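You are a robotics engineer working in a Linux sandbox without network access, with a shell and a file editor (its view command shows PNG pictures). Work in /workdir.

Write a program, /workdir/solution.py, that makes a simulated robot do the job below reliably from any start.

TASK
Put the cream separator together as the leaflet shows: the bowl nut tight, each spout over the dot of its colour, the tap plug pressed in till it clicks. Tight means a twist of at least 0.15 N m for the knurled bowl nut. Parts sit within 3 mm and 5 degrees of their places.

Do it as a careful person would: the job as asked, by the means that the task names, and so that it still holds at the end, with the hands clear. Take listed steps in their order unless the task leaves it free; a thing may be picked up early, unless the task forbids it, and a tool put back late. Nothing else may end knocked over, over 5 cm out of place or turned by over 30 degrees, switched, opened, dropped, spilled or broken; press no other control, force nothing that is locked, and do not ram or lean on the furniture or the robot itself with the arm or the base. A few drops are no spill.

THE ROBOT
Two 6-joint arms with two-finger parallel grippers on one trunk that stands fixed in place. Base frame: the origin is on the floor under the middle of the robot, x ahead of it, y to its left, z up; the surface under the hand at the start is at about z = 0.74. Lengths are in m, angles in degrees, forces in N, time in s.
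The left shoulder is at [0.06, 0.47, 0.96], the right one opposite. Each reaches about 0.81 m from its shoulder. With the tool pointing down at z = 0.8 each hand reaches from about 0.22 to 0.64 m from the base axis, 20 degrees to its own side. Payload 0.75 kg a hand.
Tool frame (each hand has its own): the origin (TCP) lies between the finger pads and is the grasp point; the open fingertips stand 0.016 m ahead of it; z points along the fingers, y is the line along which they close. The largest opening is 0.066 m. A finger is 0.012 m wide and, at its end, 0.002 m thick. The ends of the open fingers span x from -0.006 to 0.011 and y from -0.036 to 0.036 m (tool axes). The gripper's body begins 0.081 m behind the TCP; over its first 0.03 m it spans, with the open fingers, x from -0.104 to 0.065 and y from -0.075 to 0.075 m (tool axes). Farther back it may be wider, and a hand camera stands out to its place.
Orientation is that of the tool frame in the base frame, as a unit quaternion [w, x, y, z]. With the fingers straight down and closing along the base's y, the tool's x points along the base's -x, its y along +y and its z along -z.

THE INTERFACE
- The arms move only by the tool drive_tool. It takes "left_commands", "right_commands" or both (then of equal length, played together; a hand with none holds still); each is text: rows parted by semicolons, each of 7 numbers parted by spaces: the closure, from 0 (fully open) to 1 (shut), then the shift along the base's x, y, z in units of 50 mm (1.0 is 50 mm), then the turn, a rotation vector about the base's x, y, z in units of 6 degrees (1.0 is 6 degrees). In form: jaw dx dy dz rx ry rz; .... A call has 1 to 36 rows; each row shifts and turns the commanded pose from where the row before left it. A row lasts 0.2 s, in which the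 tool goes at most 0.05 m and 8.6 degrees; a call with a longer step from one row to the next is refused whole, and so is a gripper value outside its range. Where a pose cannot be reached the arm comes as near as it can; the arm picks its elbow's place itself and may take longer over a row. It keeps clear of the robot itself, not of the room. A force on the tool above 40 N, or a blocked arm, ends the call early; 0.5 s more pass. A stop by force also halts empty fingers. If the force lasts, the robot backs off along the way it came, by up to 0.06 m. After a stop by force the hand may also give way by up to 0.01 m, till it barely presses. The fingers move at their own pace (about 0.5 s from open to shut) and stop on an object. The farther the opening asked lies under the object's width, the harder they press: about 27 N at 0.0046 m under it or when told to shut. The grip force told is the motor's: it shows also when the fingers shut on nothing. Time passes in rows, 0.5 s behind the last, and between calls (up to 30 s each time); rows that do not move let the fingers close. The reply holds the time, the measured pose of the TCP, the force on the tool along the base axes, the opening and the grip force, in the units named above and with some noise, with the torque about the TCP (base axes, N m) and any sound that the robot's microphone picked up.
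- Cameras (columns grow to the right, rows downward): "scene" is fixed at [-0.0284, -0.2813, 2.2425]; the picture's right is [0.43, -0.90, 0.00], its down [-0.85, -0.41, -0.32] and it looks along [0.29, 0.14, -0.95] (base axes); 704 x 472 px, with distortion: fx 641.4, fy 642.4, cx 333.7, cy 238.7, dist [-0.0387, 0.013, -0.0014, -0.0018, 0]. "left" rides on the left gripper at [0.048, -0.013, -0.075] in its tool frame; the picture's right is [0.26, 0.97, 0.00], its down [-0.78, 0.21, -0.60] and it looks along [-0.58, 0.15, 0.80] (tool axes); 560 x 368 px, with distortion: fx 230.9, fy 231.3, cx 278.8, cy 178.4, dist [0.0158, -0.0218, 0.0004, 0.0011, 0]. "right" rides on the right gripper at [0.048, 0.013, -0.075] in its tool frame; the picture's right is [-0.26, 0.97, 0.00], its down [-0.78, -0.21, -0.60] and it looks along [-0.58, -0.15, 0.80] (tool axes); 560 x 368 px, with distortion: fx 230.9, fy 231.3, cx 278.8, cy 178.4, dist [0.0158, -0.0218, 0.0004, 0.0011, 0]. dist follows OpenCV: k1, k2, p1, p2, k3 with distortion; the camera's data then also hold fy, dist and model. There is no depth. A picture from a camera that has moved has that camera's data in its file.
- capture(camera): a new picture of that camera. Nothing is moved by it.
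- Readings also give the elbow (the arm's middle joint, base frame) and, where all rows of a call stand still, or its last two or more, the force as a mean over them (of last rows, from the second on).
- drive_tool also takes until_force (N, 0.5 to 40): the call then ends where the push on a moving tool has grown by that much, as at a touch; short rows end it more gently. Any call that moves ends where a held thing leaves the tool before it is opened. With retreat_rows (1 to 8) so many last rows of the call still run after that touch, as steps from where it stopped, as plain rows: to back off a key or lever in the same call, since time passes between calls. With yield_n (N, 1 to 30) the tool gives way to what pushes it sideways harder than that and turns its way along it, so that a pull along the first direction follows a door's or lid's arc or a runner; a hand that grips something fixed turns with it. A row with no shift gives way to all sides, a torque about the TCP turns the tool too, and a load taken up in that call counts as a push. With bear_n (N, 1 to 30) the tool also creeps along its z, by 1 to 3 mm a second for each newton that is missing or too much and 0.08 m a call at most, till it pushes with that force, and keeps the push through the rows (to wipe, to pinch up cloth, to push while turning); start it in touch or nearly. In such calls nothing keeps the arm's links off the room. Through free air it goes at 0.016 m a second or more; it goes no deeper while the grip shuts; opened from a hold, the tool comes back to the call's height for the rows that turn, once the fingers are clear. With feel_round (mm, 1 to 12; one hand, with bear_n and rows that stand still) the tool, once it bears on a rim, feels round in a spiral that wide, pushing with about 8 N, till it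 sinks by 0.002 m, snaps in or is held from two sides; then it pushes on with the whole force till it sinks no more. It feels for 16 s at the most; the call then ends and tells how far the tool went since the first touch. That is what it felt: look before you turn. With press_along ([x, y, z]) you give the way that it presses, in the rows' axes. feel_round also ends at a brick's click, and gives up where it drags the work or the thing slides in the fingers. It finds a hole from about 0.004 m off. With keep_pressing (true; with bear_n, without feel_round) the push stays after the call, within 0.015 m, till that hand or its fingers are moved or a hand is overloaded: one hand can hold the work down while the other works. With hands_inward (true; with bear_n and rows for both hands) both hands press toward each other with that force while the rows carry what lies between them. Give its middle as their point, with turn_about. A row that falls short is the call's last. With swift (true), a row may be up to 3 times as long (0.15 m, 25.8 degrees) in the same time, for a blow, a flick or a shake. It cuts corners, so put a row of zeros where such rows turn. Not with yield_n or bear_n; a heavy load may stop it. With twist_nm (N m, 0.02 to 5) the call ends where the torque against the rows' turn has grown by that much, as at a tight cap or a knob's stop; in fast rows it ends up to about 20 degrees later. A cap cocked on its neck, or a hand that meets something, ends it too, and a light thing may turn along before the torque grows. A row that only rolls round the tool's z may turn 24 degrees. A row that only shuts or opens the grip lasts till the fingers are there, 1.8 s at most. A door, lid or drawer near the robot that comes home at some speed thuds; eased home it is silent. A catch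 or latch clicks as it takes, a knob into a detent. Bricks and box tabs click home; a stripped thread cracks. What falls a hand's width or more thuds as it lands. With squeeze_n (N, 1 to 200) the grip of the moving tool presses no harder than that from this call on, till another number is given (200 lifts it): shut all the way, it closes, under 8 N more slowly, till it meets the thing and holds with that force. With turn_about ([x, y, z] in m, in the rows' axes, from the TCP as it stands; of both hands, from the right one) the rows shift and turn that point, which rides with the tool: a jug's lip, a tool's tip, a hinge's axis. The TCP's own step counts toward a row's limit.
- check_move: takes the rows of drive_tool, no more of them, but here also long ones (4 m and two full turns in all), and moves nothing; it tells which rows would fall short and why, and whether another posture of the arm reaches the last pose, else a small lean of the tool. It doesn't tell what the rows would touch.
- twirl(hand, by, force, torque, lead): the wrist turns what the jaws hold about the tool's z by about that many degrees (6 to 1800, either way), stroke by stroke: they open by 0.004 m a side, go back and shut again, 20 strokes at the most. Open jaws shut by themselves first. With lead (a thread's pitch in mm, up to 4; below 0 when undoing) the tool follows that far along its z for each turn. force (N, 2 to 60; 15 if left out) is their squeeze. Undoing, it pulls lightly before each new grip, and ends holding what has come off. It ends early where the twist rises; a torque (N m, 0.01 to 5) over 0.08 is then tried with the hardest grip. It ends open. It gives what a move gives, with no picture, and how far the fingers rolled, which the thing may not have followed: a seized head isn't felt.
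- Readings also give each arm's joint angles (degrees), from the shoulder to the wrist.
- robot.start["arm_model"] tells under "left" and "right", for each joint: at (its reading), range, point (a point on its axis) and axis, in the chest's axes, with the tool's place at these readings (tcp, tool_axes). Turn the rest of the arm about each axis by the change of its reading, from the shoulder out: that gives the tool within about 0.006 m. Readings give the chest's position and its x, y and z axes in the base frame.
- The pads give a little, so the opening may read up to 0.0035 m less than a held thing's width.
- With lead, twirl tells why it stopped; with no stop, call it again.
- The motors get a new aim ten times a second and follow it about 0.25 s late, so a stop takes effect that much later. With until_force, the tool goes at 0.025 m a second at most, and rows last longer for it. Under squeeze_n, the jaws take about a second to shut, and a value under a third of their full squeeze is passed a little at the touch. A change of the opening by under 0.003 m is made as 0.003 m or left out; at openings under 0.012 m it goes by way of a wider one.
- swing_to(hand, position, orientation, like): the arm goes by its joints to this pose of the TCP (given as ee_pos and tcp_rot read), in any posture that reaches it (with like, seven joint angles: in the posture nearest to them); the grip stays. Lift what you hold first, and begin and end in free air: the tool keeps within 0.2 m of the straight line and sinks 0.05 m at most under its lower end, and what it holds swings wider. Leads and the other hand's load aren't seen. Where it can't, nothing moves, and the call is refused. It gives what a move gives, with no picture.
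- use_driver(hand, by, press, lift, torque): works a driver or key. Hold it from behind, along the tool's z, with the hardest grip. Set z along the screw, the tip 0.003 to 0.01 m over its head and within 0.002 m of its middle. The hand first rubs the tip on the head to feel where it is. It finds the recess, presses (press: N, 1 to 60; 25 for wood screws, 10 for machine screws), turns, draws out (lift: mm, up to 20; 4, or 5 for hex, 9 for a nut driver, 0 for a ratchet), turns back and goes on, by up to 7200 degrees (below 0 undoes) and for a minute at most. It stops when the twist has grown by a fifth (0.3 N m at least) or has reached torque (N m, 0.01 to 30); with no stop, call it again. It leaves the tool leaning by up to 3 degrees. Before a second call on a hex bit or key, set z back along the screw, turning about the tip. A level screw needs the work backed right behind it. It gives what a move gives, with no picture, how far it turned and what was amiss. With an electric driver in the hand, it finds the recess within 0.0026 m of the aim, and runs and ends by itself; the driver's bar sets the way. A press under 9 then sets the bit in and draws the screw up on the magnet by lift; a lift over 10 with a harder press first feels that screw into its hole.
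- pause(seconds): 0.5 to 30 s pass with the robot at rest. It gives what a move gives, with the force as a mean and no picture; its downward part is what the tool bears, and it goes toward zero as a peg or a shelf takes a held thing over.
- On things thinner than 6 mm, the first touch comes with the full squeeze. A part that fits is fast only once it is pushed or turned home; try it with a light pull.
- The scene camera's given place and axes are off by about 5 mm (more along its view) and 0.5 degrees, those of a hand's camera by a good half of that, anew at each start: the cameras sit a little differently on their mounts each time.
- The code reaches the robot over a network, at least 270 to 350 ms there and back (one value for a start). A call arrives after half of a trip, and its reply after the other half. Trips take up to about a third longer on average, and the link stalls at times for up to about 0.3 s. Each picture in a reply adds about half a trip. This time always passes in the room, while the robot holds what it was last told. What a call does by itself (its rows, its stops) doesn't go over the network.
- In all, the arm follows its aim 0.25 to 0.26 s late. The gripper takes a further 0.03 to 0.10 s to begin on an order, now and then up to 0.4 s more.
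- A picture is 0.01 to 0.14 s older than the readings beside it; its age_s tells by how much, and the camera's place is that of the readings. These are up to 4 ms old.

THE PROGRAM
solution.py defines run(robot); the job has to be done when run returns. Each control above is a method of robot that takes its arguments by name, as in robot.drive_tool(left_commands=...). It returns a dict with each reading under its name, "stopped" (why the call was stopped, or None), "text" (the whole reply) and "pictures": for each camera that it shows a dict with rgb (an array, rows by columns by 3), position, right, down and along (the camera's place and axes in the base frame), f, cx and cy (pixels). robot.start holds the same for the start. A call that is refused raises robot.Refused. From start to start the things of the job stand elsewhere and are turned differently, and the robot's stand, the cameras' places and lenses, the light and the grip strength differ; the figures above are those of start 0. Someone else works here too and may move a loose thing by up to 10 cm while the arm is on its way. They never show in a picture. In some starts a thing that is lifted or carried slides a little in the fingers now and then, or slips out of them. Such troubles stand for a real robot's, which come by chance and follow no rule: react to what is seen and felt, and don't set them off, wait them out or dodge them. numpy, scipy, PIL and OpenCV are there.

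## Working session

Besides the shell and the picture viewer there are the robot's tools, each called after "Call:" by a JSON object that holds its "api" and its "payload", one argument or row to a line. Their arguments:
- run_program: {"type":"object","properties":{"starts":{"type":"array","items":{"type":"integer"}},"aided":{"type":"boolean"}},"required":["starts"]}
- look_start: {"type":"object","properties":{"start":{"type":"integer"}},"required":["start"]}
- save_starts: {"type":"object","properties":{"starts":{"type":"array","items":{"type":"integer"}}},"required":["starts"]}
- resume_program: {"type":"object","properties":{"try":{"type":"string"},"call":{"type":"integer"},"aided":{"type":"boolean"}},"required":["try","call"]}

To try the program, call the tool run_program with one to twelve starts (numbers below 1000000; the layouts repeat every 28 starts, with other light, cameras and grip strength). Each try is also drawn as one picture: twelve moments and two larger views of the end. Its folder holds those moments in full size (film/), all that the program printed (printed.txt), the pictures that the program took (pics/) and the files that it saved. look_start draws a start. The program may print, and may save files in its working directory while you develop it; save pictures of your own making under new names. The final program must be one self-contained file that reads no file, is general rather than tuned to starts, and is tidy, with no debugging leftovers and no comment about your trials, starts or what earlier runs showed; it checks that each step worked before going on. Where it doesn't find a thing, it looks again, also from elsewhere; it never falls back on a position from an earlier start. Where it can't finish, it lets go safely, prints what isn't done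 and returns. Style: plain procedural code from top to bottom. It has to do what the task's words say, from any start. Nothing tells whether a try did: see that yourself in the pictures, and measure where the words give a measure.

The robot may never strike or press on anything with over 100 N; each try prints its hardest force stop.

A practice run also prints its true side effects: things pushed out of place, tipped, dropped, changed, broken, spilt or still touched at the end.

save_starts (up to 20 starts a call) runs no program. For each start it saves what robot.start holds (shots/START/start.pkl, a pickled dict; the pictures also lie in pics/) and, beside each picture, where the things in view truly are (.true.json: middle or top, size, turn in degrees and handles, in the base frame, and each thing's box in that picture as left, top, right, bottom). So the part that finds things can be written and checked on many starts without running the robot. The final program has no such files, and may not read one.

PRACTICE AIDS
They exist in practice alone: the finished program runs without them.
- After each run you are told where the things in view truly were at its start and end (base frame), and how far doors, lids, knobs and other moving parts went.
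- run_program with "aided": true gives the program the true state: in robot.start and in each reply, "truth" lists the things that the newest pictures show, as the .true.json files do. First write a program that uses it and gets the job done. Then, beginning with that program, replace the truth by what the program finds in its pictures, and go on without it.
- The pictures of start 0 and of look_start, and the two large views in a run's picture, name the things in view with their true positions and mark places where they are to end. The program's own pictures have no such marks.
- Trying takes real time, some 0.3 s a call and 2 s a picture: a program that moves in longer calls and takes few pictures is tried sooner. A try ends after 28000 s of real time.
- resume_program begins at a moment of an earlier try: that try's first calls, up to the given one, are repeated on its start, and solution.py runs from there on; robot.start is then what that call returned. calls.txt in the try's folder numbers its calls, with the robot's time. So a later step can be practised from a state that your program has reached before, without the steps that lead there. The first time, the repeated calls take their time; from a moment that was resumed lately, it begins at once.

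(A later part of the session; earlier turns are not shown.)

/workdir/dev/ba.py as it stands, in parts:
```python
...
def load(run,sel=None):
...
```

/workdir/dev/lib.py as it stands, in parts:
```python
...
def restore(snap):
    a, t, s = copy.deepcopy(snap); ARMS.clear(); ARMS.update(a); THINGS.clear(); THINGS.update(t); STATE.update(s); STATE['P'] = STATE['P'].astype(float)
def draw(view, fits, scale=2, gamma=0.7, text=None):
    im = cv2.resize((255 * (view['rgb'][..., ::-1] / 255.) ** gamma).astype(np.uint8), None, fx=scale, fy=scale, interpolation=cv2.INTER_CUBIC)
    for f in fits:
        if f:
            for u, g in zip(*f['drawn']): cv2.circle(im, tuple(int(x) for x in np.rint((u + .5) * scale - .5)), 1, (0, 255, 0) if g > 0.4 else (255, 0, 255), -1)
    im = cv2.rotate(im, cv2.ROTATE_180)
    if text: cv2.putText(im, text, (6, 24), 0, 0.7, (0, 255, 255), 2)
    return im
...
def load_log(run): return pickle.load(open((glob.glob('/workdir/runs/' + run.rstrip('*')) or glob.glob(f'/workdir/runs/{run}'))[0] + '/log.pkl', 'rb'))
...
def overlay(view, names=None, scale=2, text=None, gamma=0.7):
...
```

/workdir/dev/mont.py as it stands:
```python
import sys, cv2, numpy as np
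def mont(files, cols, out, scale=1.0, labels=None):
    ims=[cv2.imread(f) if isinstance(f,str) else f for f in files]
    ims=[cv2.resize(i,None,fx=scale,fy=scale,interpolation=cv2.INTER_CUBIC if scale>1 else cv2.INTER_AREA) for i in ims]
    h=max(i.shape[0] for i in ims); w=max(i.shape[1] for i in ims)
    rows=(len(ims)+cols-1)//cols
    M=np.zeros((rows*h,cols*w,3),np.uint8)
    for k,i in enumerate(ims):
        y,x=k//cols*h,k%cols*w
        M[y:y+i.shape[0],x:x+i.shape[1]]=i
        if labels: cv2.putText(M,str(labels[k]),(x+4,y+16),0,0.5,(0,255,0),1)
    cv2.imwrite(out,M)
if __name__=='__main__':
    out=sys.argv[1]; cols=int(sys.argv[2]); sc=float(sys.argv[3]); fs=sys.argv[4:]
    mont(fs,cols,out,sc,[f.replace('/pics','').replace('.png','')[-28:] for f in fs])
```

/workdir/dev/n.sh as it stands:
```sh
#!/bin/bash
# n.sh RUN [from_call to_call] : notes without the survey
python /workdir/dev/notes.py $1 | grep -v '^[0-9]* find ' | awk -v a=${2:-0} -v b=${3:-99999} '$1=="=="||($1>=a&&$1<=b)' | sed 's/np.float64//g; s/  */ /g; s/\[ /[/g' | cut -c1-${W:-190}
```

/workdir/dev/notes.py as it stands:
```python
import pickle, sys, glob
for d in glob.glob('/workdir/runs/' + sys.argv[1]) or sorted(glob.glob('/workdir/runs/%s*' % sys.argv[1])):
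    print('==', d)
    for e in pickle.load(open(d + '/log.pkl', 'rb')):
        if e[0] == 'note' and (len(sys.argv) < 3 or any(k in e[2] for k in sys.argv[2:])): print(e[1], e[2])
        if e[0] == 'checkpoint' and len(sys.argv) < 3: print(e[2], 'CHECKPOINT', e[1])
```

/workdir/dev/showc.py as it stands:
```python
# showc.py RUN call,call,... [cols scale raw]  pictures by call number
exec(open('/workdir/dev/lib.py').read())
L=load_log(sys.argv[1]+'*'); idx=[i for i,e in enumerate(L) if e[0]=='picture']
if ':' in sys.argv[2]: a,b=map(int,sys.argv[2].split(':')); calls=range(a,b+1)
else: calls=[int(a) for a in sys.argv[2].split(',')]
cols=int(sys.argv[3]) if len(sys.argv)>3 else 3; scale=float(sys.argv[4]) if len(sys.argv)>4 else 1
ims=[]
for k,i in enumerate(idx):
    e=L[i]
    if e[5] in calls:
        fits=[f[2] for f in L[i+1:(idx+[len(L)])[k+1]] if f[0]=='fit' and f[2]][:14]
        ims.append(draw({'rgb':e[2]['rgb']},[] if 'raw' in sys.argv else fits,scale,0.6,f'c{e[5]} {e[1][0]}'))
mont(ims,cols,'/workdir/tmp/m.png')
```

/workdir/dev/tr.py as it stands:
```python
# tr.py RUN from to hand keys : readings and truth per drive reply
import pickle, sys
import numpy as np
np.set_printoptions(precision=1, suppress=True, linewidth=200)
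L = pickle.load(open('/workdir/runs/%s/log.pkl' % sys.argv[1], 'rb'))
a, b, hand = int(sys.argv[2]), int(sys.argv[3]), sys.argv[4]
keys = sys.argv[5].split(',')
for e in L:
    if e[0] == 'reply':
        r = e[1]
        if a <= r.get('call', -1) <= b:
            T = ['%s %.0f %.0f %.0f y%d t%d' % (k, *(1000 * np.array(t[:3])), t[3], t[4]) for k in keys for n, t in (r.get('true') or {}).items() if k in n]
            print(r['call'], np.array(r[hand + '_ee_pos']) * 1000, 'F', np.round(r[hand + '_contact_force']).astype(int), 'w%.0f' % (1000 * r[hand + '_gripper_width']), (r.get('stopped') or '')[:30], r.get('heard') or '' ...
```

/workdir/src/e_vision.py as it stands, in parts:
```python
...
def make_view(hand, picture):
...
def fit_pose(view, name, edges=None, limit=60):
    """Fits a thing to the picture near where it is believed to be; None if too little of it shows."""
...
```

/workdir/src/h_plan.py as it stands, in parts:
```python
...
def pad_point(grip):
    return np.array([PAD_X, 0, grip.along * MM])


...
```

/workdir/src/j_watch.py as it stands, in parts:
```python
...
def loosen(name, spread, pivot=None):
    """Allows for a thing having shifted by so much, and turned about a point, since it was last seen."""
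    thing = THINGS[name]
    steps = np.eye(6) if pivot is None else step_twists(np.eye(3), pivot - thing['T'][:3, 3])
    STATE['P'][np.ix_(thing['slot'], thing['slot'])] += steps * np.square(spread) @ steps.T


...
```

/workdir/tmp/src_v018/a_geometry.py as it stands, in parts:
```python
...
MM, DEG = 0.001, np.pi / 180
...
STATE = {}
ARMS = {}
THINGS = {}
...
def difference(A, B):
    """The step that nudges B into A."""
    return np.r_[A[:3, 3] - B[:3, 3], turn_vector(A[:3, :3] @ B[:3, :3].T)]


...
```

View /workdir/tmp/m.png

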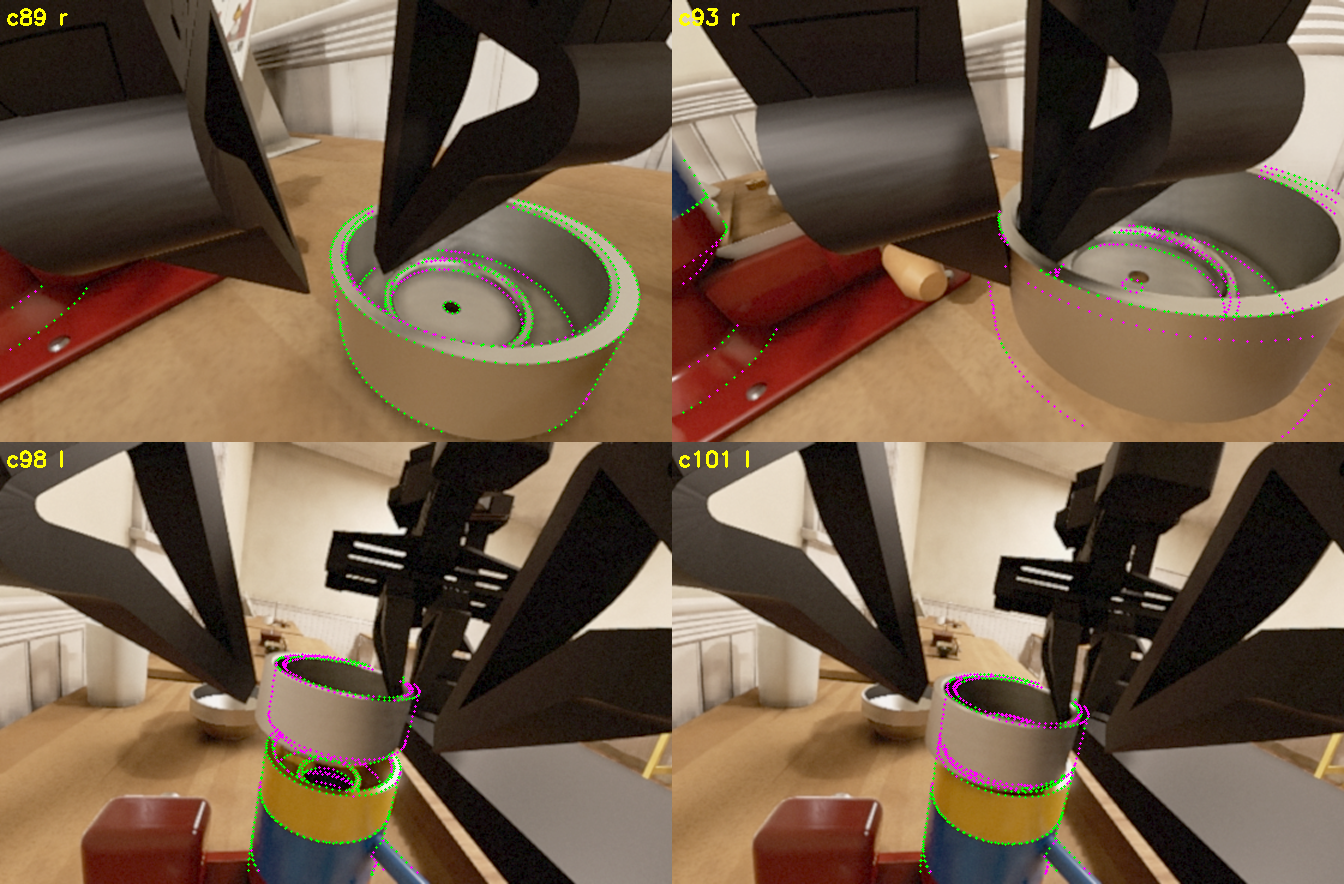

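```bash
cd /workdir && cat dev/dbg.py; sed -n '/^def edge_strength/,$p' src/e_vision.py | head -5; grep -n "^def " src/e_vision.py; sed -n '/^def fit_pose/,/^def start_up/p' src/e_vision.py
```

```text
import pickle, time, copy
np.set_printoptions(precision=4, suppress=True, linewidth=200)
LOG = []
CALLS = [0]
def record(*entry): LOG.append(entry)
def snapshot(): return copy.deepcopy((ARMS, THINGS, {k: (v.astype(np.float32) if k == 'P' else v) for k, v in STATE.items() if k not in ('robot', 'reply', 'views')}))
def record_picture(hand, picture, truth=None): LOG.append(('picture', hand, picture, snapshot(), truth, CALLS[0]))
def save_log():
    import copyreg, types
    copyreg.pickle(Grip, lambda g: (types.SimpleNamespace, (), dict(g._asdict())))
    try: pickle.dump(LOG, open('log.pkl', 'wb'))
    except Exception as e: print('log not saved', e)
def note(*words):
    text = ' '.join(('%.2f' % w if isinstance(w, float) else str(np.round(w, 1)) if isinstance(w, np.ndarray) else str(w)) for w in words)
    LOG.append(('note', CALLS[0], text, time.time(), STATE.get('reply', {}).get('time')))
def checkpoint(label): LOG.append(('checkpoint', label, CALLS[0], copy.deepcopy((ARMS, THINGS, {k: v for k, v in STATE.items() if k not in ('robot', 'reply', 'views')}))))
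class Counted:
    def __init__(self, robot): self.robot = robot
    def __getattr__(self, name):
        f = getattr(self.robot, name)
        if name in ('start', 'Refused'): return f
        def call(**k):
            CALLS[0] += 1
            return f(**k)
        return call
def load_checkpoint(robot, run, label):
    import glob
    e = [e for e in pickle.load(open(glob.glob('/workdir/runs/%s*' % run)[0] + '/log.pkl', 'rb')) if e[0] == 'checkpoint' and e[1] == label][-1]
    a, t, s = e[3]; ARMS.update(a); THINGS.update(t); STATE.update(s); STATE['robot'] = robot; CALLS[0] = e[2]
def truth_of(*names):
    e = [e for e in LOG if e[0] == 'picture'][-1][4] or []
    return [(t['name'][:10], t['centre'][:2], t['foot_top_z'], t['yaw'], t['tilt']) for t in (e['things'] if isinstance(e, dict) else e) if any(n in t['name'] for n in names)]
def brief(t):
    t = (t['things'] if isinstance(t, dict) else t) or []
    return {x['name']: (x['centre'][0], x['centre'][1], x['foot_top_z'][0], x['yaw'], x['tilt']) for x in t if x['foot_top_z'][0] > 0.8 or 'plug' in x['name']}
6:def given_camera(picture):
11:def project(view, points):
22:def edge_pixels(view, T, points, tangents):
29:def pixel_values(image, at):
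36:def clear_of_fingers(view):
47:def blank_view(hand, q, width=OPENING):
55:def make_view(hand, picture):
65:def photograph(hand):
72:def edge_maps(view):
86:def hidden(points, eye, outline):
107:def body_edges(solid, eye, spacing):
133:def blocked(kind, T, points):
142:def visible_edges(view, kind, T, pitch=4.0, solids=None):
156:def behind_box(back, half, points):
164:def uncovered(view, name, points):
189:def sum_over_shifts(images, at, reach):
198:def direction_bins(normals):
202:def match_scores(view, at, normals, reach):
208:def nearest_edges(view, at, normals, reach):
225:def pixel_rates(view, T, points, normals):
233:def pull_to_edges(view, fit, points, targets, normals, weights, tolerance):
245:def coarse_match(view, fit, points, tangents, limit):
267:def swing_pipe(view, name, fit):
287:def fit_pose(view, name, edges=None, limit=60):
316:def finger_edges(width):
326:def calibrate_mount(view):
338:def start_up(robot):
355:def surface_points(kind, T):
def fit_pose(view, name, edges=None, limit=60):
    """Fits a thing to the picture near where it is believed to be; None if too little of it shows."""
    T, A = predict(view, name)
    fit = {'T': T, 'prior': T, 'C': A @ STATE['P'] @ A.T}
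    for reach in (None, 3, 2, 1.5):
        if reach == 2 and name in DOTS:
            swing_pipe(view, name, fit)
        if edges is not None:
            points, tangents = edges
        elif reach in (None, 3) or reach == 2 and name in DOTS:
            points, tangents = visible_edges(view, THINGS[name]['kind'], fit['T'])
            free = uncovered(view, name, carry(fit['T'], points))
            points, tangents, fit['shown'] = points[free], tangents[free], free.mean() if len(free) else 0
        if len(points) < 12:
            return None
        if reach is None:
            coarse_match(view, fit, points, tangents, limit)
            continue
        at, normals = edge_pixels(view, fit['T'], points, tangents)
        offsets, strength = nearest_edges(view, at, normals, reach)
        pull_to_edges(view, fit, points, at + offsets[:, None] * normals, normals, np.minimum(strength / 8, 1), 0.15 * reach + 0.2)
    at, normals = edge_pixels(view, fit['T'], points, tangents)
    offsets, strength = nearest_edges(view, at, normals, 1.5)
    matches = np.minimum(strength / 5, 1) * np.exp(-(offsets / 0.9) ** 2)
    fit.update(quality=matches.mean(), count=len(points), outlying=matches[np.hypot(points[:, 0], points[:, 1]) > 0.065])
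    fit['drawn'] = at, matches  #dbg
    return fit


def finger_edges(width):
    points, tangents = [], []
    for side in (1, -1):
        corners = (FINGER_EDGE + [0, width / 2, 0]) * [1, side, 1]
        for a, b, parts in zip(corners, corners[1:], (np.linspace(0.2, 0.95, 24), np.linspace(0.25, 0.75, 8), np.linspace(0.05, 0.8, 24))):
            points += [a + part * (b - a) for part in parts]
            tangents += [(b - a) / np.linalg.norm(b - a)] * len(parts)
    return np.array(points), np.array(tangents)


def calibrate_mount(view):
    """Finds how the camera sits on the hand from the outline of the open fingers."""
    view['clear'] = np.ones_like(view['clear'])
    fit = fit_pose(view, view['hand'], finger_edges(view['width']))
    view.pop('maps', None)
    if fit['quality'] > 0.7:
        absorb(view, view['hand'], dict(fit, information=4 * fit['information']))
    view['clear'] = clear_of_fingers(view)
    record('mount', view['hand'], fit['quality'])  #dbg
    return fit['quality'] > 0.7


def start_up(robot):
```

```bash
cd /workdir && sed -n '/^def coarse_match/,/^def swing_pipe/p' src/e_vision.py; sed -n '/^def accept/,/^def track_neigh/p' src/*.py | head -50; cat dev/lib.py; cat > dev/t37.py <<'E'
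# replays one picture: RUN call name -> first fit and hunt
exec(open('/workdir/dev/lib.py').read())
E
grep -n "def make_view" -A16 src/e_vision.py
```

```text
def coarse_match(view, fit, points, tangents, limit):
    """Slides and scales the edges over the picture as far as the pose is in doubt."""
    at, normals = edge_pixels(view, fit['T'], points, tangents)
    middle, centre = at.mean(0), points.mean(0)
    radial = (at - middle) / np.maximum(np.linalg.norm(at - middle, axis=1, keepdims=True), 1e-6)
    slide = pixel_rates(view, fit['T'], np.array([centre, centre]), np.eye(2))
    slide = slide @ fit['C'] @ slide.T + np.eye(2)
    size = np.linalg.norm(at - middle, axis=1).mean()
    grow = pixel_rates(view, fit['T'], points, radial).mean(0) - pixel_rates(view, fit['T'], centre[None], radial.mean(0)[None])[0]
    steps = min(int(2.5 * np.sqrt(grow @ fit['C'] @ grow) / 1.5), 4)
    reach = int(min(3.5 * np.sqrt(slide.diagonal().max()), limit))
    shifts = np.stack(np.meshgrid(*[np.arange(-reach, reach + 1)] * 2), -1)
    unlikely = 0.004 * ((shifts @ np.linalg.inv(slide)) * shifts).sum(2)
    best = None
    for step in range(-steps, steps + 1):
        scaled = middle + (at - middle) * (1 + 1.5 * step / size)
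        scores = match_scores(view, scaled, normals, reach) - unlikely
        if best is None or scores.max() > best[0]:
            best = scores.max(), scaled + shifts.reshape(-1, 2)[scores.argmax()]
    pull_to_edges(view, fit, np.r_[points, points], np.r_[best[1], best[1]], np.repeat(np.eye(2), len(at), 0), np.full(2 * len(at), 0.01), 1e3)


def swing_pipe(view, name, fit):
def accept(view, name, fit, least):
    """Takes a fit into the filter if it is a good one."""
    good = fit is not None and (fit['shown'] > 0.25 or fit['count'] > 60) and fit['quality'] > least and fit['surprise'] < 30
    record('fit', name, fit and {k: v for k, v in fit.items()}, good)  #dbg
    if good:
        absorb(view, name, fit)
    return fit if good else None


def track(view, name, least=0.45, limit=60):
    return accept(view, name, fit_pose(view, name, limit=limit), least)


def track_neighbours(view, skip=None):
import sys, glob, json, types
sys.path.insert(0, '/workdir/dev')
from mont import mont
for _f in sorted(glob.glob('/workdir/src/*.py')):
    exec(compile(open(_f).read(), _f, 'exec'))
    if 'a_geo' in _f: exec(open('/workdir/dev/dbg.py').read())
def restore(snap):
    a, t, s = copy.deepcopy(snap); ARMS.clear(); ARMS.update(a); THINGS.clear(); THINGS.update(t); STATE.update(s); STATE['P'] = STATE['P'].astype(float)
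def draw(view, fits, scale=2, gamma=0.7, text=None):
    im = cv2.resize((255 * (view['rgb'][..., ::-1] / 255.) ** gamma).astype(np.uint8), None, fx=scale, fy=scale, interpolation=cv2.INTER_CUBIC)
    for f in fits:
        if f:
            for u, g in zip(*f['drawn']): cv2.circle(im, tuple(int(x) for x in np.rint((u + .5) * scale - .5)), 1, (0, 255, 0) if g > 0.4 else (255, 0, 255), -1)
    im = cv2.rotate(im, cv2.ROTATE_180)
    if text: cv2.putText(im, text, (6, 24), 0, 0.7, (0, 255, 255), 2)
    return im
KIND = {'bowl base': 'base', 'sealing ring': 'ring', 'cone disc': 'disc', 'brass top disc': 'top disc', 'bowl hood': 'hood', 'skim milk spout': 'blue spout', 'cream spout': 'yellow spout', 'float chamber': 'chamber', 'milk float': 'float', 'milk tank': 'tank', 'knurled bowl nut': 'nut', 'tap plug': 'plug', 'tap stand': 'holder'}
def load_log(run): return pickle.load(open((glob.glob('/workdir/runs/' + run.rstrip('*')) or glob.glob(f'/workdir/runs/{run}'))[0] + '/log.pkl', 'rb'))
def survey_views(L, n=12):
    P = [e for e in L if e[0] == 'picture'][:n]; restore(P[0][3]); V = []
    for e in P:
        for h in SIDE: ARMS[h]['q'] = e[3][0][h]['q']; ARMS[h]['width'] = e[3][0][h]['width']
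        V.append(make_view(e[1], e[2]))
    return V
def overlay(view, names=None, scale=2, text=None, gamma=0.7):
    fits = []
    for name in names or THINGS:
        if THINGS[name]['lost']: continue
        T = predict(view, name)[0]
        if T[2, 3] < -0.1 or np.linalg.norm(T[:3, 3]) > 0.6: continue
        p, t = visible_edges(view, THINGS[name]['kind'], T); p = p[uncovered(view, name, carry(T, p))]
        fits.append({'drawn': (project(view, carry(T, p)), np.ones(len(p)))})
    return draw(view, fits, scale, gamma, text)
def plot(xs, ys, cs=None, title='', size=(330, 220), ylim=None, ystep=0.5):
    im = np.full((size[1], size[0], 3), 255, np.uint8); xs = np.asarray(xs, float); ys = np.asarray(ys, float)
    lo, hi = ylim or (ys.min() - 1e-3, ys.max() + 1e-3)
    X = lambda x: int(30 + (x - xs.min()) / (np.ptp(xs) + 1e-9) * (size[0] - 36)); Y = lambda y: int(size[1] - 6 - (y - lo) / (hi - lo) * (size[1] - 26))
    for g in np.arange(np.ceil(lo / ystep) * ystep, hi, ystep):
        cv2.line(im, (30, Y(g)), (size[0], Y(g)), (220, 220, 220)); cv2.putText(im, '%g' % round(g, 3), (0, Y(g) + 3), 0, 0.35, (0, 0, 0))
    for i, (x, y) in enumerate(zip(xs, ys)): cv2.circle(im, (X(x), Y(y)), 2, (0, 0, 0) if cs is None else cs[i], -1)
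    cv2.putText(im, title, (32, 13), 0, 0.45, (0, 0, 0)); return im
55:def make_view(hand, picture):
56-    q = inverse(hand, given_camera(picture) @ invert(ARMS[hand]['mount']))
57-    if q is not None:
58-        ARMS[hand]['q'] = q
59-    for side, arm in ARMS.items():
60-        let_wander(side, arm['q'])
61-    image = cv2.GaussianBlur(16 * np.sqrt(picture['rgb'].astype(np.float32) + 8), (0, 0), 0.7)
62-    return dict(blank_view(hand, ARMS[hand]['q'], ARMS[hand]['width']), rgb=picture['rgb'], image=image)
63-
64-
65-def photograph(hand):
66-    reply = STATE['robot'].capture(camera=hand)
67-    picture = reply['pictures'][hand]
68-    record_picture(hand, picture, reply.get('truth'))  #dbg
69-    return make_view(hand, picture)
70-
71-
```

```bash
cd /workdir && cat >> dev/lib.py <<'E'
def at_call(L, call):
    """Restores the state at a picture and gives its view and truth."""
    e = [e for e in L if e[0] == 'picture' and e[5] == call][0]
    restore(e[3]); STATE.setdefault('heard', '')
    for a in ARMS.values(): a.setdefault('borne', 0)
    t = e[4]
    return make_view(e[1], e[2]), e[1], (t['things'] if isinstance(t, dict) else t)
E
cat > dev/t37.py <<'E'
exec(open('/workdir/dev/lib.py').read())
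L = load_log(sys.argv[1]); name = sys.argv[3]
view, hand, truth = at_call(L, int(sys.argv[2]))
thing = THINGS[name]; pad = pad_point(thing['grip']); T0 = thing['T'].copy()
print('sd', np.sqrt(STATE['P'].diagonal()[thing['slot']]) / np.repeat([MM, DEG], 3))
ims = [overlay(view, [name], 1.2, 'prior')]
for k in range(4):
    loosen(name, np.r_[np.full(3, (0.7, 1, 2, 3)[k] * MM), np.full(3, (1, 1, 1.5, 2.5)[k] * DEG)], pad)
    fit = fit_pose(view, name)
    print(fit['quality'], fit['surprise'], difference(fit['T'], fit['prior']) / np.repeat([MM, DEG], 3))
    if k < 3: ims.append(draw(view, [fit], 1.2, 0.7, 'fit %d' % k))
mont(ims, 2, '/workdir/tmp/m.png')
E
OMP_NUM_THREADS=1 python dev/t37.py 023_start3 93 chamber
```

```text
sd [0. 0. 0. 0. 0. 0.]
0.295938727949756 0.26698218606573915 [ 0.1733 -0.4785 -0.1562  0.1939 -0.109   0.128 ]
0.3284974906436235 37.89826624935629 [ 6.3871  1.0304 -4.1287  0.0243 -0.506   0.678 ]
0.3481377858318164 15.395022453131906 [ 7.6443  1.2451 -5.3078  0.0943 -0.5698  1.1865]
0.35495179617204675 6.102673239885887 [ 7.7623  1.2683 -5.4307  0.0458 -0.9112  1.4556]
```

View /workdir/tmp/m.png

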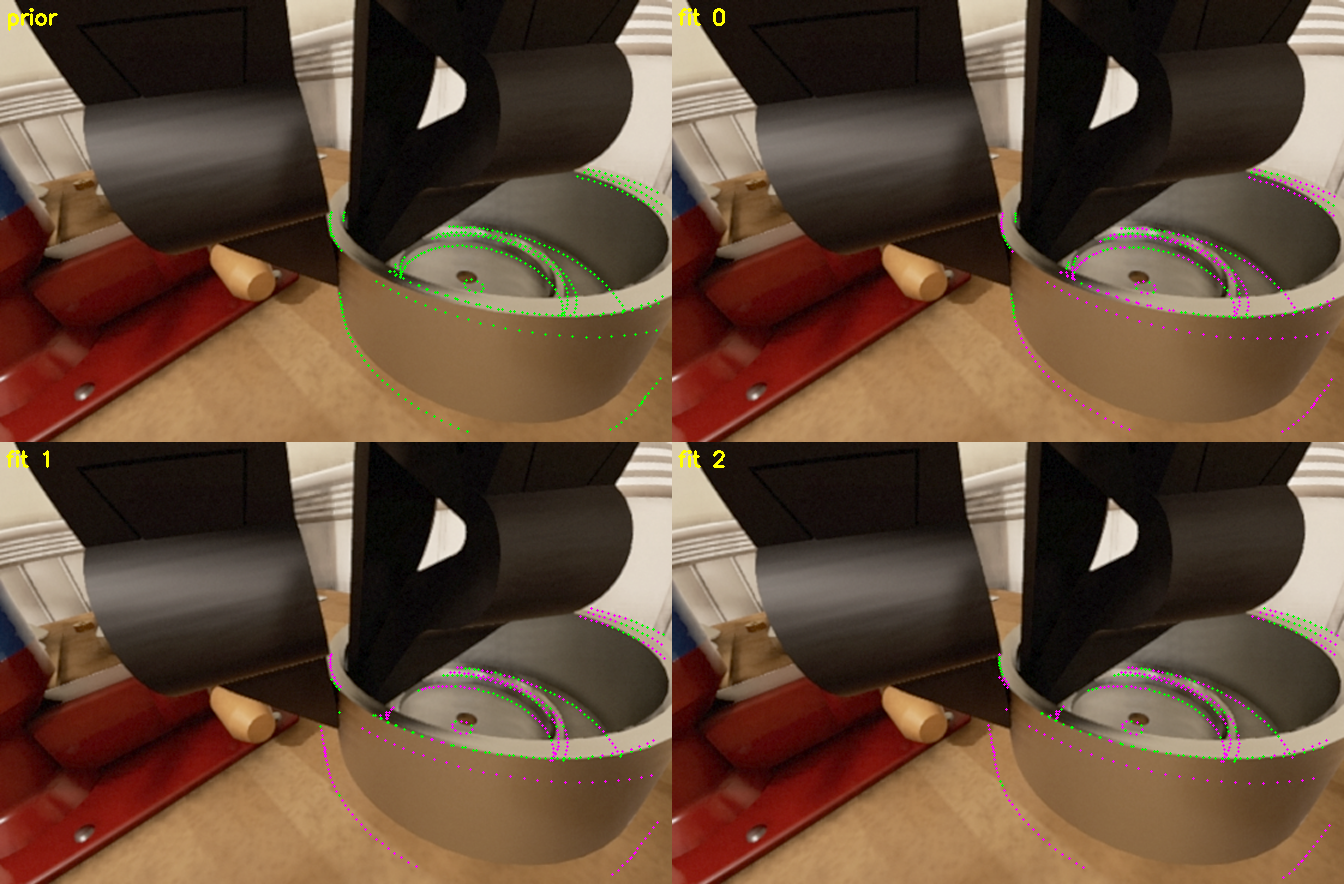

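```bash
cd /workdir && W=150 dev/n.sh 023_start24 138 185 | grep -v ' pipe \| post '; python dev/tr.py 023_start24 150 175 left cham,float; echo; W=150 dev/n.sh 023_start10 195 230 | grep -v ' pipe \| post ' | head -24
```

```text
== /workdir/runs/023_start24
138 turned blue spout [1.2 -0.3 0.6 -2. ]
139 turned yellow spout [0.8 0.8 0.3 -4.6]
139 turn spout yellow spout right -4.65 0.00 -6.77 0.12
141 turned yellow spout [0.6 0.8 0.2 -4.8]
146 turned blue spout [1. -0.2 0.7 -2.1]
147 turned yellow spout [0.8 0.8 0.2 -0.8]
147 DONE set the spouts over their dots 
147 CHECKPOINT 6 set the spouts over their dots
147 plan float left 40 3.89
149 take look float 0.79 [-1.1 0.7 0.8 0.2 -0.4 0. ]
151 take look float 0.84 [-1.2 -0.3 0.7 0.2 0.3 0. ]
153 closed [0.3 -0.6 0.5] after [-0.3 -0.2 0.3] width 12.70 31.00
155 sight float 0.82 moved [0.1 -0.2 0. 0.1 0.6 -0. ] [None, None, None, None] w 12.70
157 sight float 0.79 moved [0.2 -0. -0. 0.1 0.9 -0.1] [None, None, None, None] w 12.70
159 watch r float 0.66 [None, 0.73, 0.78, None] [2.9 53.8 0.8 0. ] [3.5 53. 0.8 0. ]
162 sight float 0.79 moved [-0. -0.1 -0.3 0.1 -0.3 -0.3] [None, None, None, None] w 12.70
163 watch r float 0.78 [None, 0.78, 0.78, None] [0.3 14.1 0.6 0. ] [0.4 14.4 0.6 0. ]
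164 down to 3.00 [-1.2 1.1 1.7] [1.4, -1.8, 4.1]
165 watch r float 0.73 [None, 0.77, 0.78, None] [1.6 1.7 0.2 0. ] [1.4 1.4 0.2 0. ]
169 inspect r float None [None, 0.79, 0.89, None] [0. 0. 0. 0.]
171 inspect l float None [None, 0.77, 0.93, None] [0. 0. 0. 0.]
171 TROUBLE fit_part ('float',) it does not sit right 
176 inspect l float None [None, 0.8, 0.93, None] [0. 0. 0. 0.]
177 inspect r float None [None, 0.82, 0.86, None] [0. 0. 0. 0.]
179 search float right [270. -250. 1000.]
182 search float left [270. -50. 1000.]
184 search float right [270. -420. 1000.]
150 [510.1 190.1 789.7] F [-8  7  5] w34   | 
152 [524.8 194.1 772. ] F [-9  7  6] w34   | 
153 [525.5 193.7 772.3] F [-9  8  4] w13   | 
154 [523.3 196.  821.1] F [ 4 -3 -8] w13   | 
156 [ 354.  -148.6 1008. ] F [-11  24  -7] w13   | 
158 [ 353.6 -149.  1008.5] F [-8 19 -5] w13   | 
160 [ 351.8 -147.1 1002.9] F [ 12 -26   5] w13   | 
161 [ 351.1 -145.9  969. ] F [ 11 -21   2] w13   | 
164 [ 350.4 -144.7  956.4] F [ 1 -2  4] w13   | 
166 [ 350.7 -144.7  954.7] F [1 1 3] w26   | 
167 [ 333.9 -115.9  991.6] F [  9 -20   0] w26   | 
168 [ 333.4 -115.4  991.7] F [  7 -14   0] w26   | 
170 [ 310.9  -76.6 1043.4] F [-10  21  -8] w66   | 
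174 [ 311.4  -77.7 1044. ] F [  9 -16   8] w66   | 
175 [ 311.4  -77.6 1043.8] F [  8 -16   6] w66   | 

== /workdir/runs/023_start10
198 plan plug right 50 0.93
200 TROUBLE fit_part ('plug',) there is no clear way 
204 plan plug right 50 0.93
206 TROUBLE fit_part ('plug',) there is no clear way 
210 plan plug right 50 0.93
210 TROUBLE fit_part ('plug',) there is no clear way 
214 plan plug right 50 0.93
215 TROUBLE fit_part ('plug',) there is no clear way 
219 plan plug right 50 0.93
219 TROUBLE fit_part ('plug',) there is no clear way 
221 CRASH Traceback (most recent call last):
```

View /workdir/runs/023_start24/film.png

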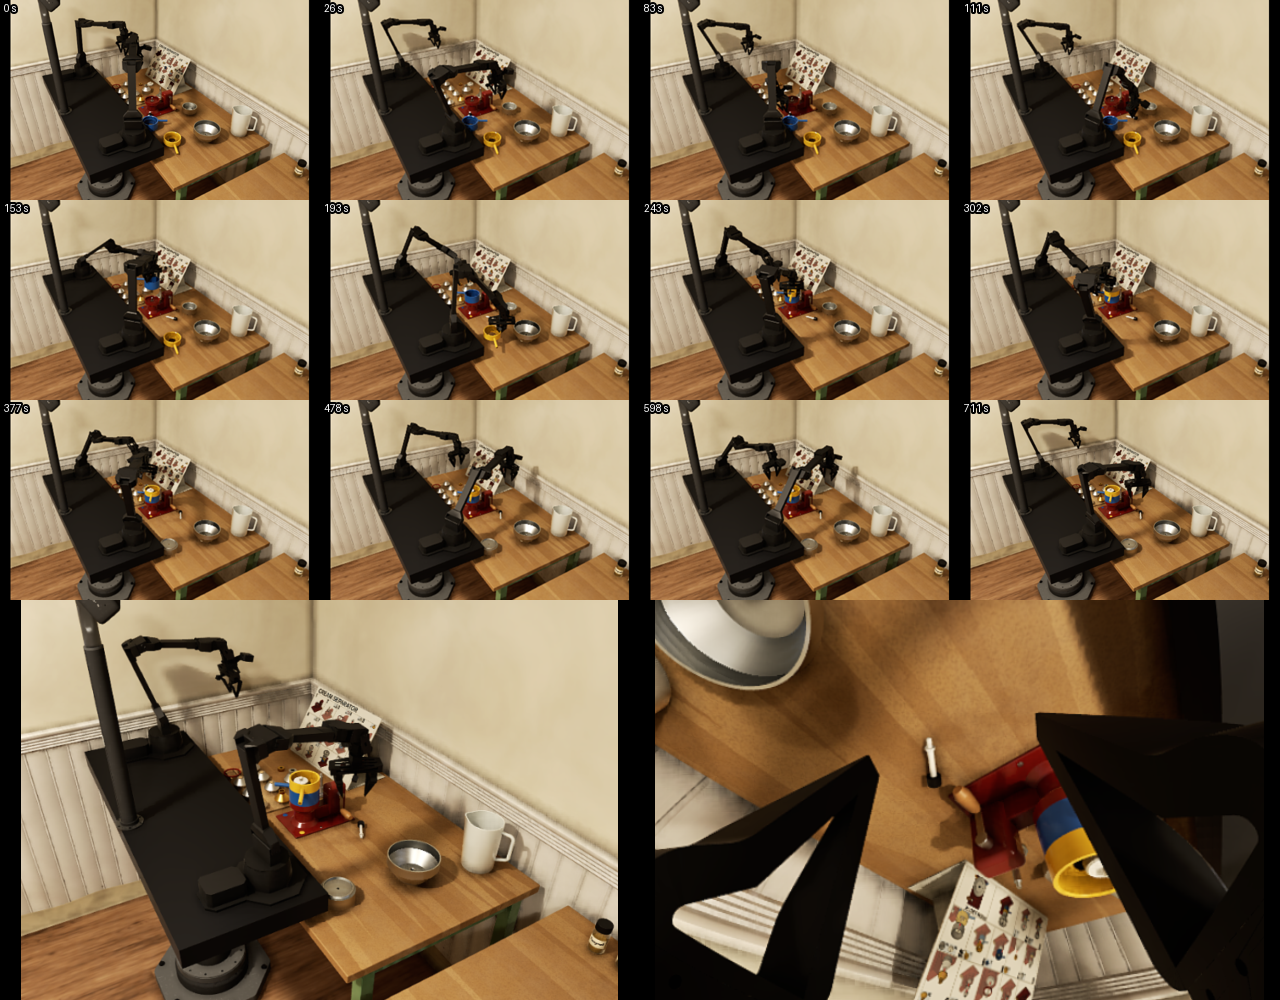

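```bash
cd /workdir && python dev/tr.py 023_start24 131 150 right skim,cream,cham | cut -c1-170; python dev/tr.py 023_start24 146 150 left xx; python dev/showc.py 023_start24 138,139,141,146,147,149 3 0.8 raw
```

```text
132 [ 258.7 -245.5  992.7] F [6 7 2] w66   | skim 340 -121 829 y118 t0; cream 333 -172 879 y-134 t0; cham 355 -149 913 y-26 t0
134 [ 258.1 -245.6  992.6] F [6 6 0] w66   | skim 340 -121 829 y118 t0; cream 333 -172 879 y-134 t0; cham 355 -149 913 y-26 t0
135 [ 257.9 -245.7  992.6] F [5 4 1] w66   | skim 337 -123 829 y122 t0; cream 334 -174 879 y-130 t0; cham 354 -149 913 y-22 t0
136 [ 257.7 -245.7  992.6] F [4 4 0] w66   | skim 337 -123 829 y122 t0; cream 334 -174 879 y-130 t0; cham 354 -149 913 y-22 t0
137 [ 257.6 -245.8  992.7] F [ 3  4 -1] w66   | skim 337 -123 829 y122 t0; cream 334 -174 879 y-130 t0; cham 354 -149 913 y-22 t0
140 [ 279.  -243.2  941.6] F [-1  1  6] w40   | skim 337 -123 829 y122 t0; cream 334 -174 879 y-130 t0; cham 354 -149 913 y-22 t0
142 [ 291.2 -232.6  900.1] F [0 0 7] w40   | skim 337 -123 829 y122 t0; cream 334 -174 879 y-130 t0; cham 354 -149 913 y-22 t0
143 [ 305.9 -242.5  897.2] F [-9 -4 -1] w40   | skim 337 -123 829 y122 t0; cream 336 -176 879 y-127 t0; cham 355 -151 913 y-19 t0
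144 [ 306.1 -242.6  897.2] F [3 3 1] w48   | 
145 [ 299.5 -255.6  938. ] F [ 0  1 -9] w48   | 
148 [ 300.5 -254.6  941. ] F [ 1  2 -6] w48   | 
150 [ 300.8 -254.6  941.7] F [ 2  3 -5] w48   | 
148 [492.3 186.2 809.7] F [-2  2  3] w34   | 
150 [510.1 190.1 789.7] F [-8  7  5] w34   | 
```

View /workdir/tmp/m.png

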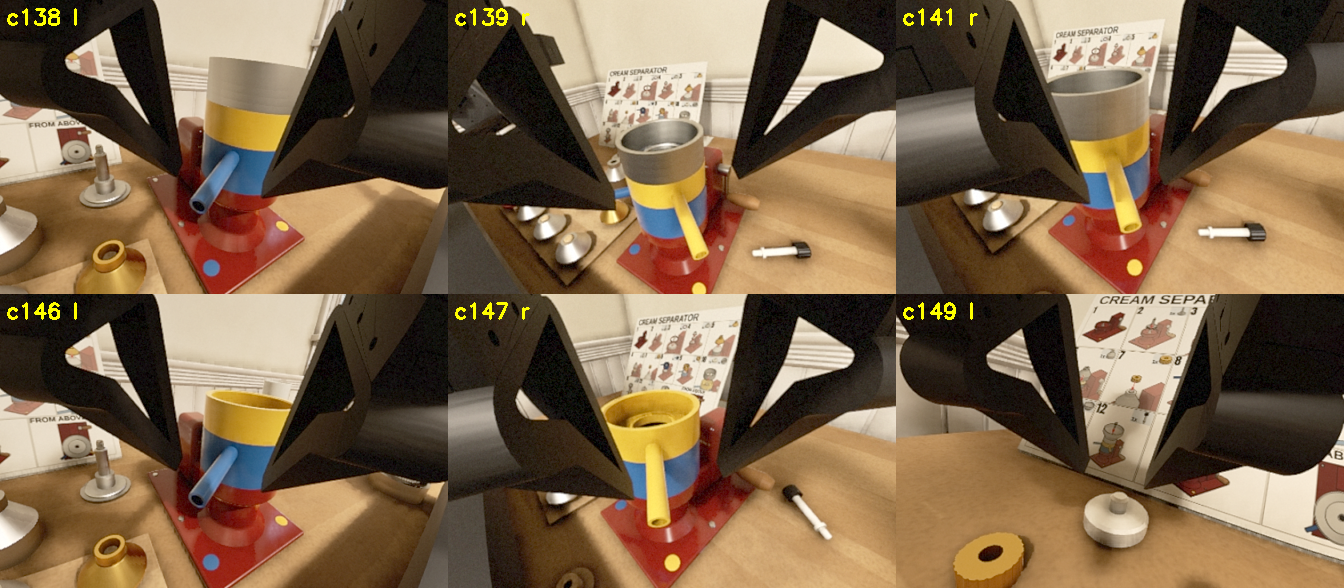

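```bash
cd /workdir && sed -n '140,148p' runs/023_start24/calls.txt | cut -c1-220; ls runs/023_start24 runs/023_start24/film; python - <<'E'
import pickle
L = pickle.load(open('/workdir/runs/023_start24/log.pkl', 'rb'))
for e in L:
    if e[0]=='reply' and 143<=e[1]['call']<=145: print({k:v for k,v in e[1].items() if k in ('time','heard','stopped','right_contact_force','right_wrist_torque','true')})
    if e[0]=='picture' and e[5] in (141,146,147,169): print(e[5], str(e[4])[:300])
E
```

```text
140 311.1 s drive_tool
141 311.6 s capture
142 314.8 s drive_tool
143 317.3 s drive_tool
144 319.8 s drive_tool
145 322.4 s drive_tool
146 322.9 s capture
147 323.5 s capture
148 329.6 s drive_tool
runs/023_start24:
calls.txt
film
film.png
log.pkl
pics
printed.txt
solution.py

runs/023_start24/film:
00_0s.png
01_26s.png
02_83s.png
03_111s.png
04_153s.png
05_193s.png
06_243s.png
07_302s.png
08_377s.png
09_478s.png
10_598s.png
11_711s.png
141 [{'name': 'bowl base', 'centre': [0.507, -0.008, 0.783], 'size': [0.07, 0.07, 0.087], 'yaw': -121.0, 'tilt': 0, 'foot_top_z': [0.74, 0.827]}, {'name': 'sealing ring', 'centre': [0.26, 0.273, 0.76], 'size': [0.07, 0.07, 0.005], 'yaw': -91.0, 'tilt': 0, 'foot_top_z': [0.758, 0.763]}, {'name': 'cone di
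{'stopped': None, 'time': 317.3, 'right_contact_force': [-9.1, -3.5, -1.1], 'right_wrist_torque': [0.05, -0.27, -0.04], 'true': {'skim milk spout': (0.337, -0.123, 0.829, 122.0, 0), 'cream spout': (0.336, -0.176, 0.879, -127.0, 0), 'float chamber': (0.355, -0.151, 0.913, -19.0, 0), 'tap plug': (0.421, -0.298, 0.73, -158.0, 85)}}
{'stopped': None, 'time': 319.8, 'right_contact_force': [3.2, 2.8, 1.4], 'right_wrist_torque': [-0.15, 0.28, 0.1], 'true': {}}
{'stopped': None, 'time': 322.4, 'right_contact_force': [0.3, 0.6, -8.8], 'right_wrist_torque': [0.17, -0.21, -0.06], 'true': {}}
146 []
147 []
169 []
```

```bash
cd /workdir && for r in 10 24 27 6; do W=135 dev/n.sh 023_start$r | awk '/plan yellow/{p=1} p; /turned yellow/{if(p)exit}' | grep -v 'take look\|post\|CHECK\|pipe \|blue' | cut -c1-135 | tail -11; python - <<E
import pickle
L = pickle.load(open('/workdir/runs/023_start$r/log.pkl', 'rb'))
o=[];last=None
for e in L:
    if e[0]=='reply':
        t=e[1]['true'].get('cream spout')
        if t and (t[2:]!=last): o.append((e[1]['call'],)+t[2:]); last=t[2:]
print(o[:9])
E
done
```

```text
93 closed [0.1 0.3 -0.5] after [-0.7 0.4 -0.5] width 5.30 32.80
95 sight yellow spout 0.77 moved [-4.2 0.2 1.1 0.2 -0.2 2.5] [None, None] w 5.30
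97 sight yellow spout 0.81 moved [-0. -0. -0.2 -0. 0. 0.1] [None, 0.78] w 5.30
99 watch l yellow spout 0.60 [0.61, 0.59] [4.7 55.9 0.6 0.1] [5. 56.2 0.5 -1.1]
102 sight yellow spout 0.80 moved [-0.1 0. -0.1 -0.1 -0. -0.1] [None, 0.52] w 5.30
103 watch l yellow spout 0.65 [0.77, 0.65] [1.8 10.7 0.4 -0.2] [1.7 10.6 0.4 0.1]
104 down to 4.00 [-1.4 -0. 5.6] [2.7, 1.2, 2.4]
105 watch l yellow spout 0.65 [0.77, 0.67] [1.4 5.7 0.3 -0. ] [1.7 6. 0.3 0.1]
108 inspect l yellow spout 0.71 [0.74, 0.69] [0.6 0.8 0. -4.5]
108 DONE fit the yellow spout [('skim milk ', [0.386, -0.074], [0.829, 0.887], 125.0, 0), ('cream spou', [0.384, -0.126], [0.879, 0.921
112 turned yellow spout [0.8 0.7 0.1 -4.9]
[(96, 0.934, -132.0, 0), (100, 0.928, -131.0, 0), (101, 0.89, -131.0, 0), (104, 0.884, -131.0, 0), (106, 0.879, -130.0, 0), (116, 0.879, -126.0, 0), (117, 0.879, -125.0, 0)]
77 closed [0.5 -0.5 -0. ] after [0.2 -0.5 0. ] width 4.80 31.20
79 sight yellow spout 0.85 moved [-2. -0.2 0.6 0.1 -0.1 1. ] [None, None] w 4.80
81 sight yellow spout 0.81 moved [-0. -0.1 -0. 0.2 0. 0. ] [None, 0.75] w 4.80
82 watch l yellow spout 0.72 [0.73, 0.66] [2.4 53.3 0.6 0.2] [2.7 53.8 0.5 -0.4]
85 sight yellow spout 0.81 moved [0. 0. 0.1 -0. 0.1 -0. ] [None, None] w 4.80
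86 watch l yellow spout 0.62 [0.71, 0.73] [1. 11.5 0.1 0.1] [1.1 10.8 0.2 0.1]
87 down to 4.00 [0.1 0.5 5.8] [1.4, 0.4, 4.7]
88 watch l yellow spout 0.63 [0.73, 0.64] [0.6 5.8 0.1 -0. ] [1.2 6.2 0.2 -0.5]
92 inspect l yellow spout 0.76 [0.61, 0.71] [1.2 1.5 0. -3. ]
92 DONE fit the yellow spout [('skim milk ', [0.336, -0.124], [0.829, 0.887], 125.0, 0), ('cream spou', [0.334, -0.175], [0.879, 0.921]
96 turned yellow spout [0.7 0.9 0.1 -3.1]
[(80, 0.931, -131.0, 1), (83, 0.929, -131.0, 0), (84, 0.889, -130.0, 0), (87, 0.884, -130.0, 0), (89, 0.879, -129.0, 0), (100, 0.879, -126.0, 0), (122, 0.879, -134.0, 0), (135, 0.879, -130.0, 0), (143, 0.879, -127.0, 0)]
76 sight yellow spout 0.79 moved [-2.3 0.2 0.6 -0.3 0.1 -1.2] [None, None] w 4.80
79 sight yellow spout 0.81 moved [-0. 0.2 -0.1 -0.3 0. -0.4] [None, 0.66] w 4.80
80 watch l yellow spout None [None, None] [0.5 56. 0.8 0.3] [0.5 56. 0.8 0.3]
83 sight yellow spout 0.84 moved [0. 0. -0. -0. 0. -0.1] [None, 0.68] w 4.80
84 watch l yellow spout None [None, None] [0.1 11.7 0.2 -0.2] [0.1 11.7 0.2 -0.2]
85 down to 4.00 [-0.3 0.4 4.1] [1.9, 1.5, 3.9]
86 watch l yellow spout None [None, None] [0.5 4.1 0.2 -0.1] [0.5 4.1 0.2 -0.1]
89 inspect l yellow spout None [None, None] [0. 0. 0. -0.]
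91 inspect r yellow spout 0.67 [None, 0.76] [0.9 0.1 0.4 3. ]
91 DONE fit the yellow spout [('skim milk ', [0.386, -0.124], [0.829, 0.887], 127.0, 0), ('cream spou', [0.389, -0.177], [0.879, 0.921]
94 turned yellow spout [1.1 0.3 0.4 3. ]
[(78, 0.934, -121.0, 1), (81, 0.93, -121.0, 0), (82, 0.891, -122.0, 0), (85, 0.883, -121.0, 0), (87, 0.879, -122.0, 0), (98, 0.879, -124.0, 0)]
78 watch l yellow spout 0.61 [None, 0.61] [2.7 53.2 0.7 -0.1] [3. 53.6 0.6 -2.5]
81 sight yellow spout 0.84 moved [0.1 -0.1 0.2 0.3 -0.1 -0.1] [None, None] w 5.20
82 watch l yellow spout 0.67 [None, 0.69] [0.8 11.3 0.4 0.1] [0.4 10.8 0.3 -1.6]
83 down to 4.00 [-0.4 0. 2.8] [-0.8, -0.3, 2.1]
84 watch l yellow spout 0.67 [None, 0.81] [0.4 2.8 0.3 -0.2] [0.8 2.5 0.4 -2.3]
86 watch l yellow spout 0.70 [None, 0.71] [1.1 10.2 0.3 0.2] [0.9 10.4 0.4 -0.3]
87 down to 4.00 [1.5 -0. 4.1] [2.3, 2.1, 4.8]
88 watch l yellow spout 0.71 [None, 0.76] [1.5 4.1 0.3 -0.1] [1.4 3.7 0.3 -0.6]
91 inspect l yellow spout 0.73 [None, 0.76] [1.4 -0.2 0.1 -1. ]
91 DONE fit the yellow spout [('skim milk ', [0.387, -0.024], [0.829, 0.887], 125.0, 0), ('cream spou', [0.387, -0.077], [0.879, 0.921]
94 turned yellow spout [1.3 0.1 0.1 -1.6]
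[(74, 0.93, -134.0, 1), (76, 0.931, -134.0, 1), (79, 0.929, -131.0, 0), (80, 0.889, -131.0, 0), (83, 0.881, -130.0, 0), (85, 0.888, -127.0, 1), (87, 0.882, -127.0, 0), (89, 0.879, -127.0, 0), (186, 0.878, -102.0, 1)]
```

```bash
cd /workdir && cat > dev/multi.py <<'E'
# multi.py cols scale RUN:call,call RUN:call ...
exec(open('/workdir/dev/lib.py').read())
cols, scale = int(sys.argv[1]), float(sys.argv[2]); ims = []
for spec in sys.argv[3:]:
    if spec == 'raw': continue
    run, calls = spec.split(':'); L = load_log(run); idx = [i for i, e in enumerate(L) if e[0] == 'picture']
    for k, i in enumerate(idx):
        e = L[i]
        if str(e[5]) in calls.split(','):
            fits = [f[2] for f in L[i + 1:(idx + [len(L)])[k + 1]] if f[0] == 'fit' and f[2]][:14]
            ims.append(draw({'rgb': e[2]['rgb']}, [] if 'raw' in sys.argv else fits, scale, 0.6, f'{run[4:]} c{e[5]} {e[1][0]}'))
mont(ims, cols, '/workdir/tmp/m.png')
E
python dev/multi.py 3 0.85 023_start10:97,99,103 023_start24:81,82 023_start27:79,80 023_start6:78,84; sed -n '/^def swing_pipe/,/^def fit_pose/p' src/e_vision.py
```

```text
def swing_pipe(view, name, fit):
    """Turns a fitted spout about its axis, as far as that is in doubt, to where its pipe shows best."""
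    T, solid = fit['T'], SHAPES[name][1]
    points, tangents = visible_edges(view, name, T, 3.0)
    outside = np.hypot(points[:, 0], points[:, 1]) > 0.06
    points, tangents = points[outside], tangents[outside]
    if len(points) < 10 or uncovered(view, name, carry(T, points)).sum() < 10:
        return
    doubt = max(np.sqrt(T[:3, 2] @ fit['C'][3:, 3:] @ T[:3, 2]), 0.5 * DEG)
    core, maps = carry(solid['place'], np.outer(np.arange(64, 116, 4) * MM, UP)), np.array(edge_maps(view)).transpose(1, 2, 0)
    best = -np.inf, T
    for yaw in np.arange(-3.5 * doubt, 3.5 * doubt, 0.4 * DEG):
        swung = T @ frame(R=about_z(yaw))
        at, normals = edge_pixels(view, swung, points, tangents)
        edges = pixel_values(maps, at)[np.arange(len(at)), direction_bins(normals)].mean()
        colour = pixel_values(tint_map(view, TINT[name]), project(view, carry(swung, core))).mean()
        best = max(best, (edges + 0.2 * colour - 0.002 * (yaw / doubt) ** 2, swung), key=lambda trial: trial[0])
    fit['T'] = best[1]


def fit_pose(view, name, edges=None, limit=60):
```

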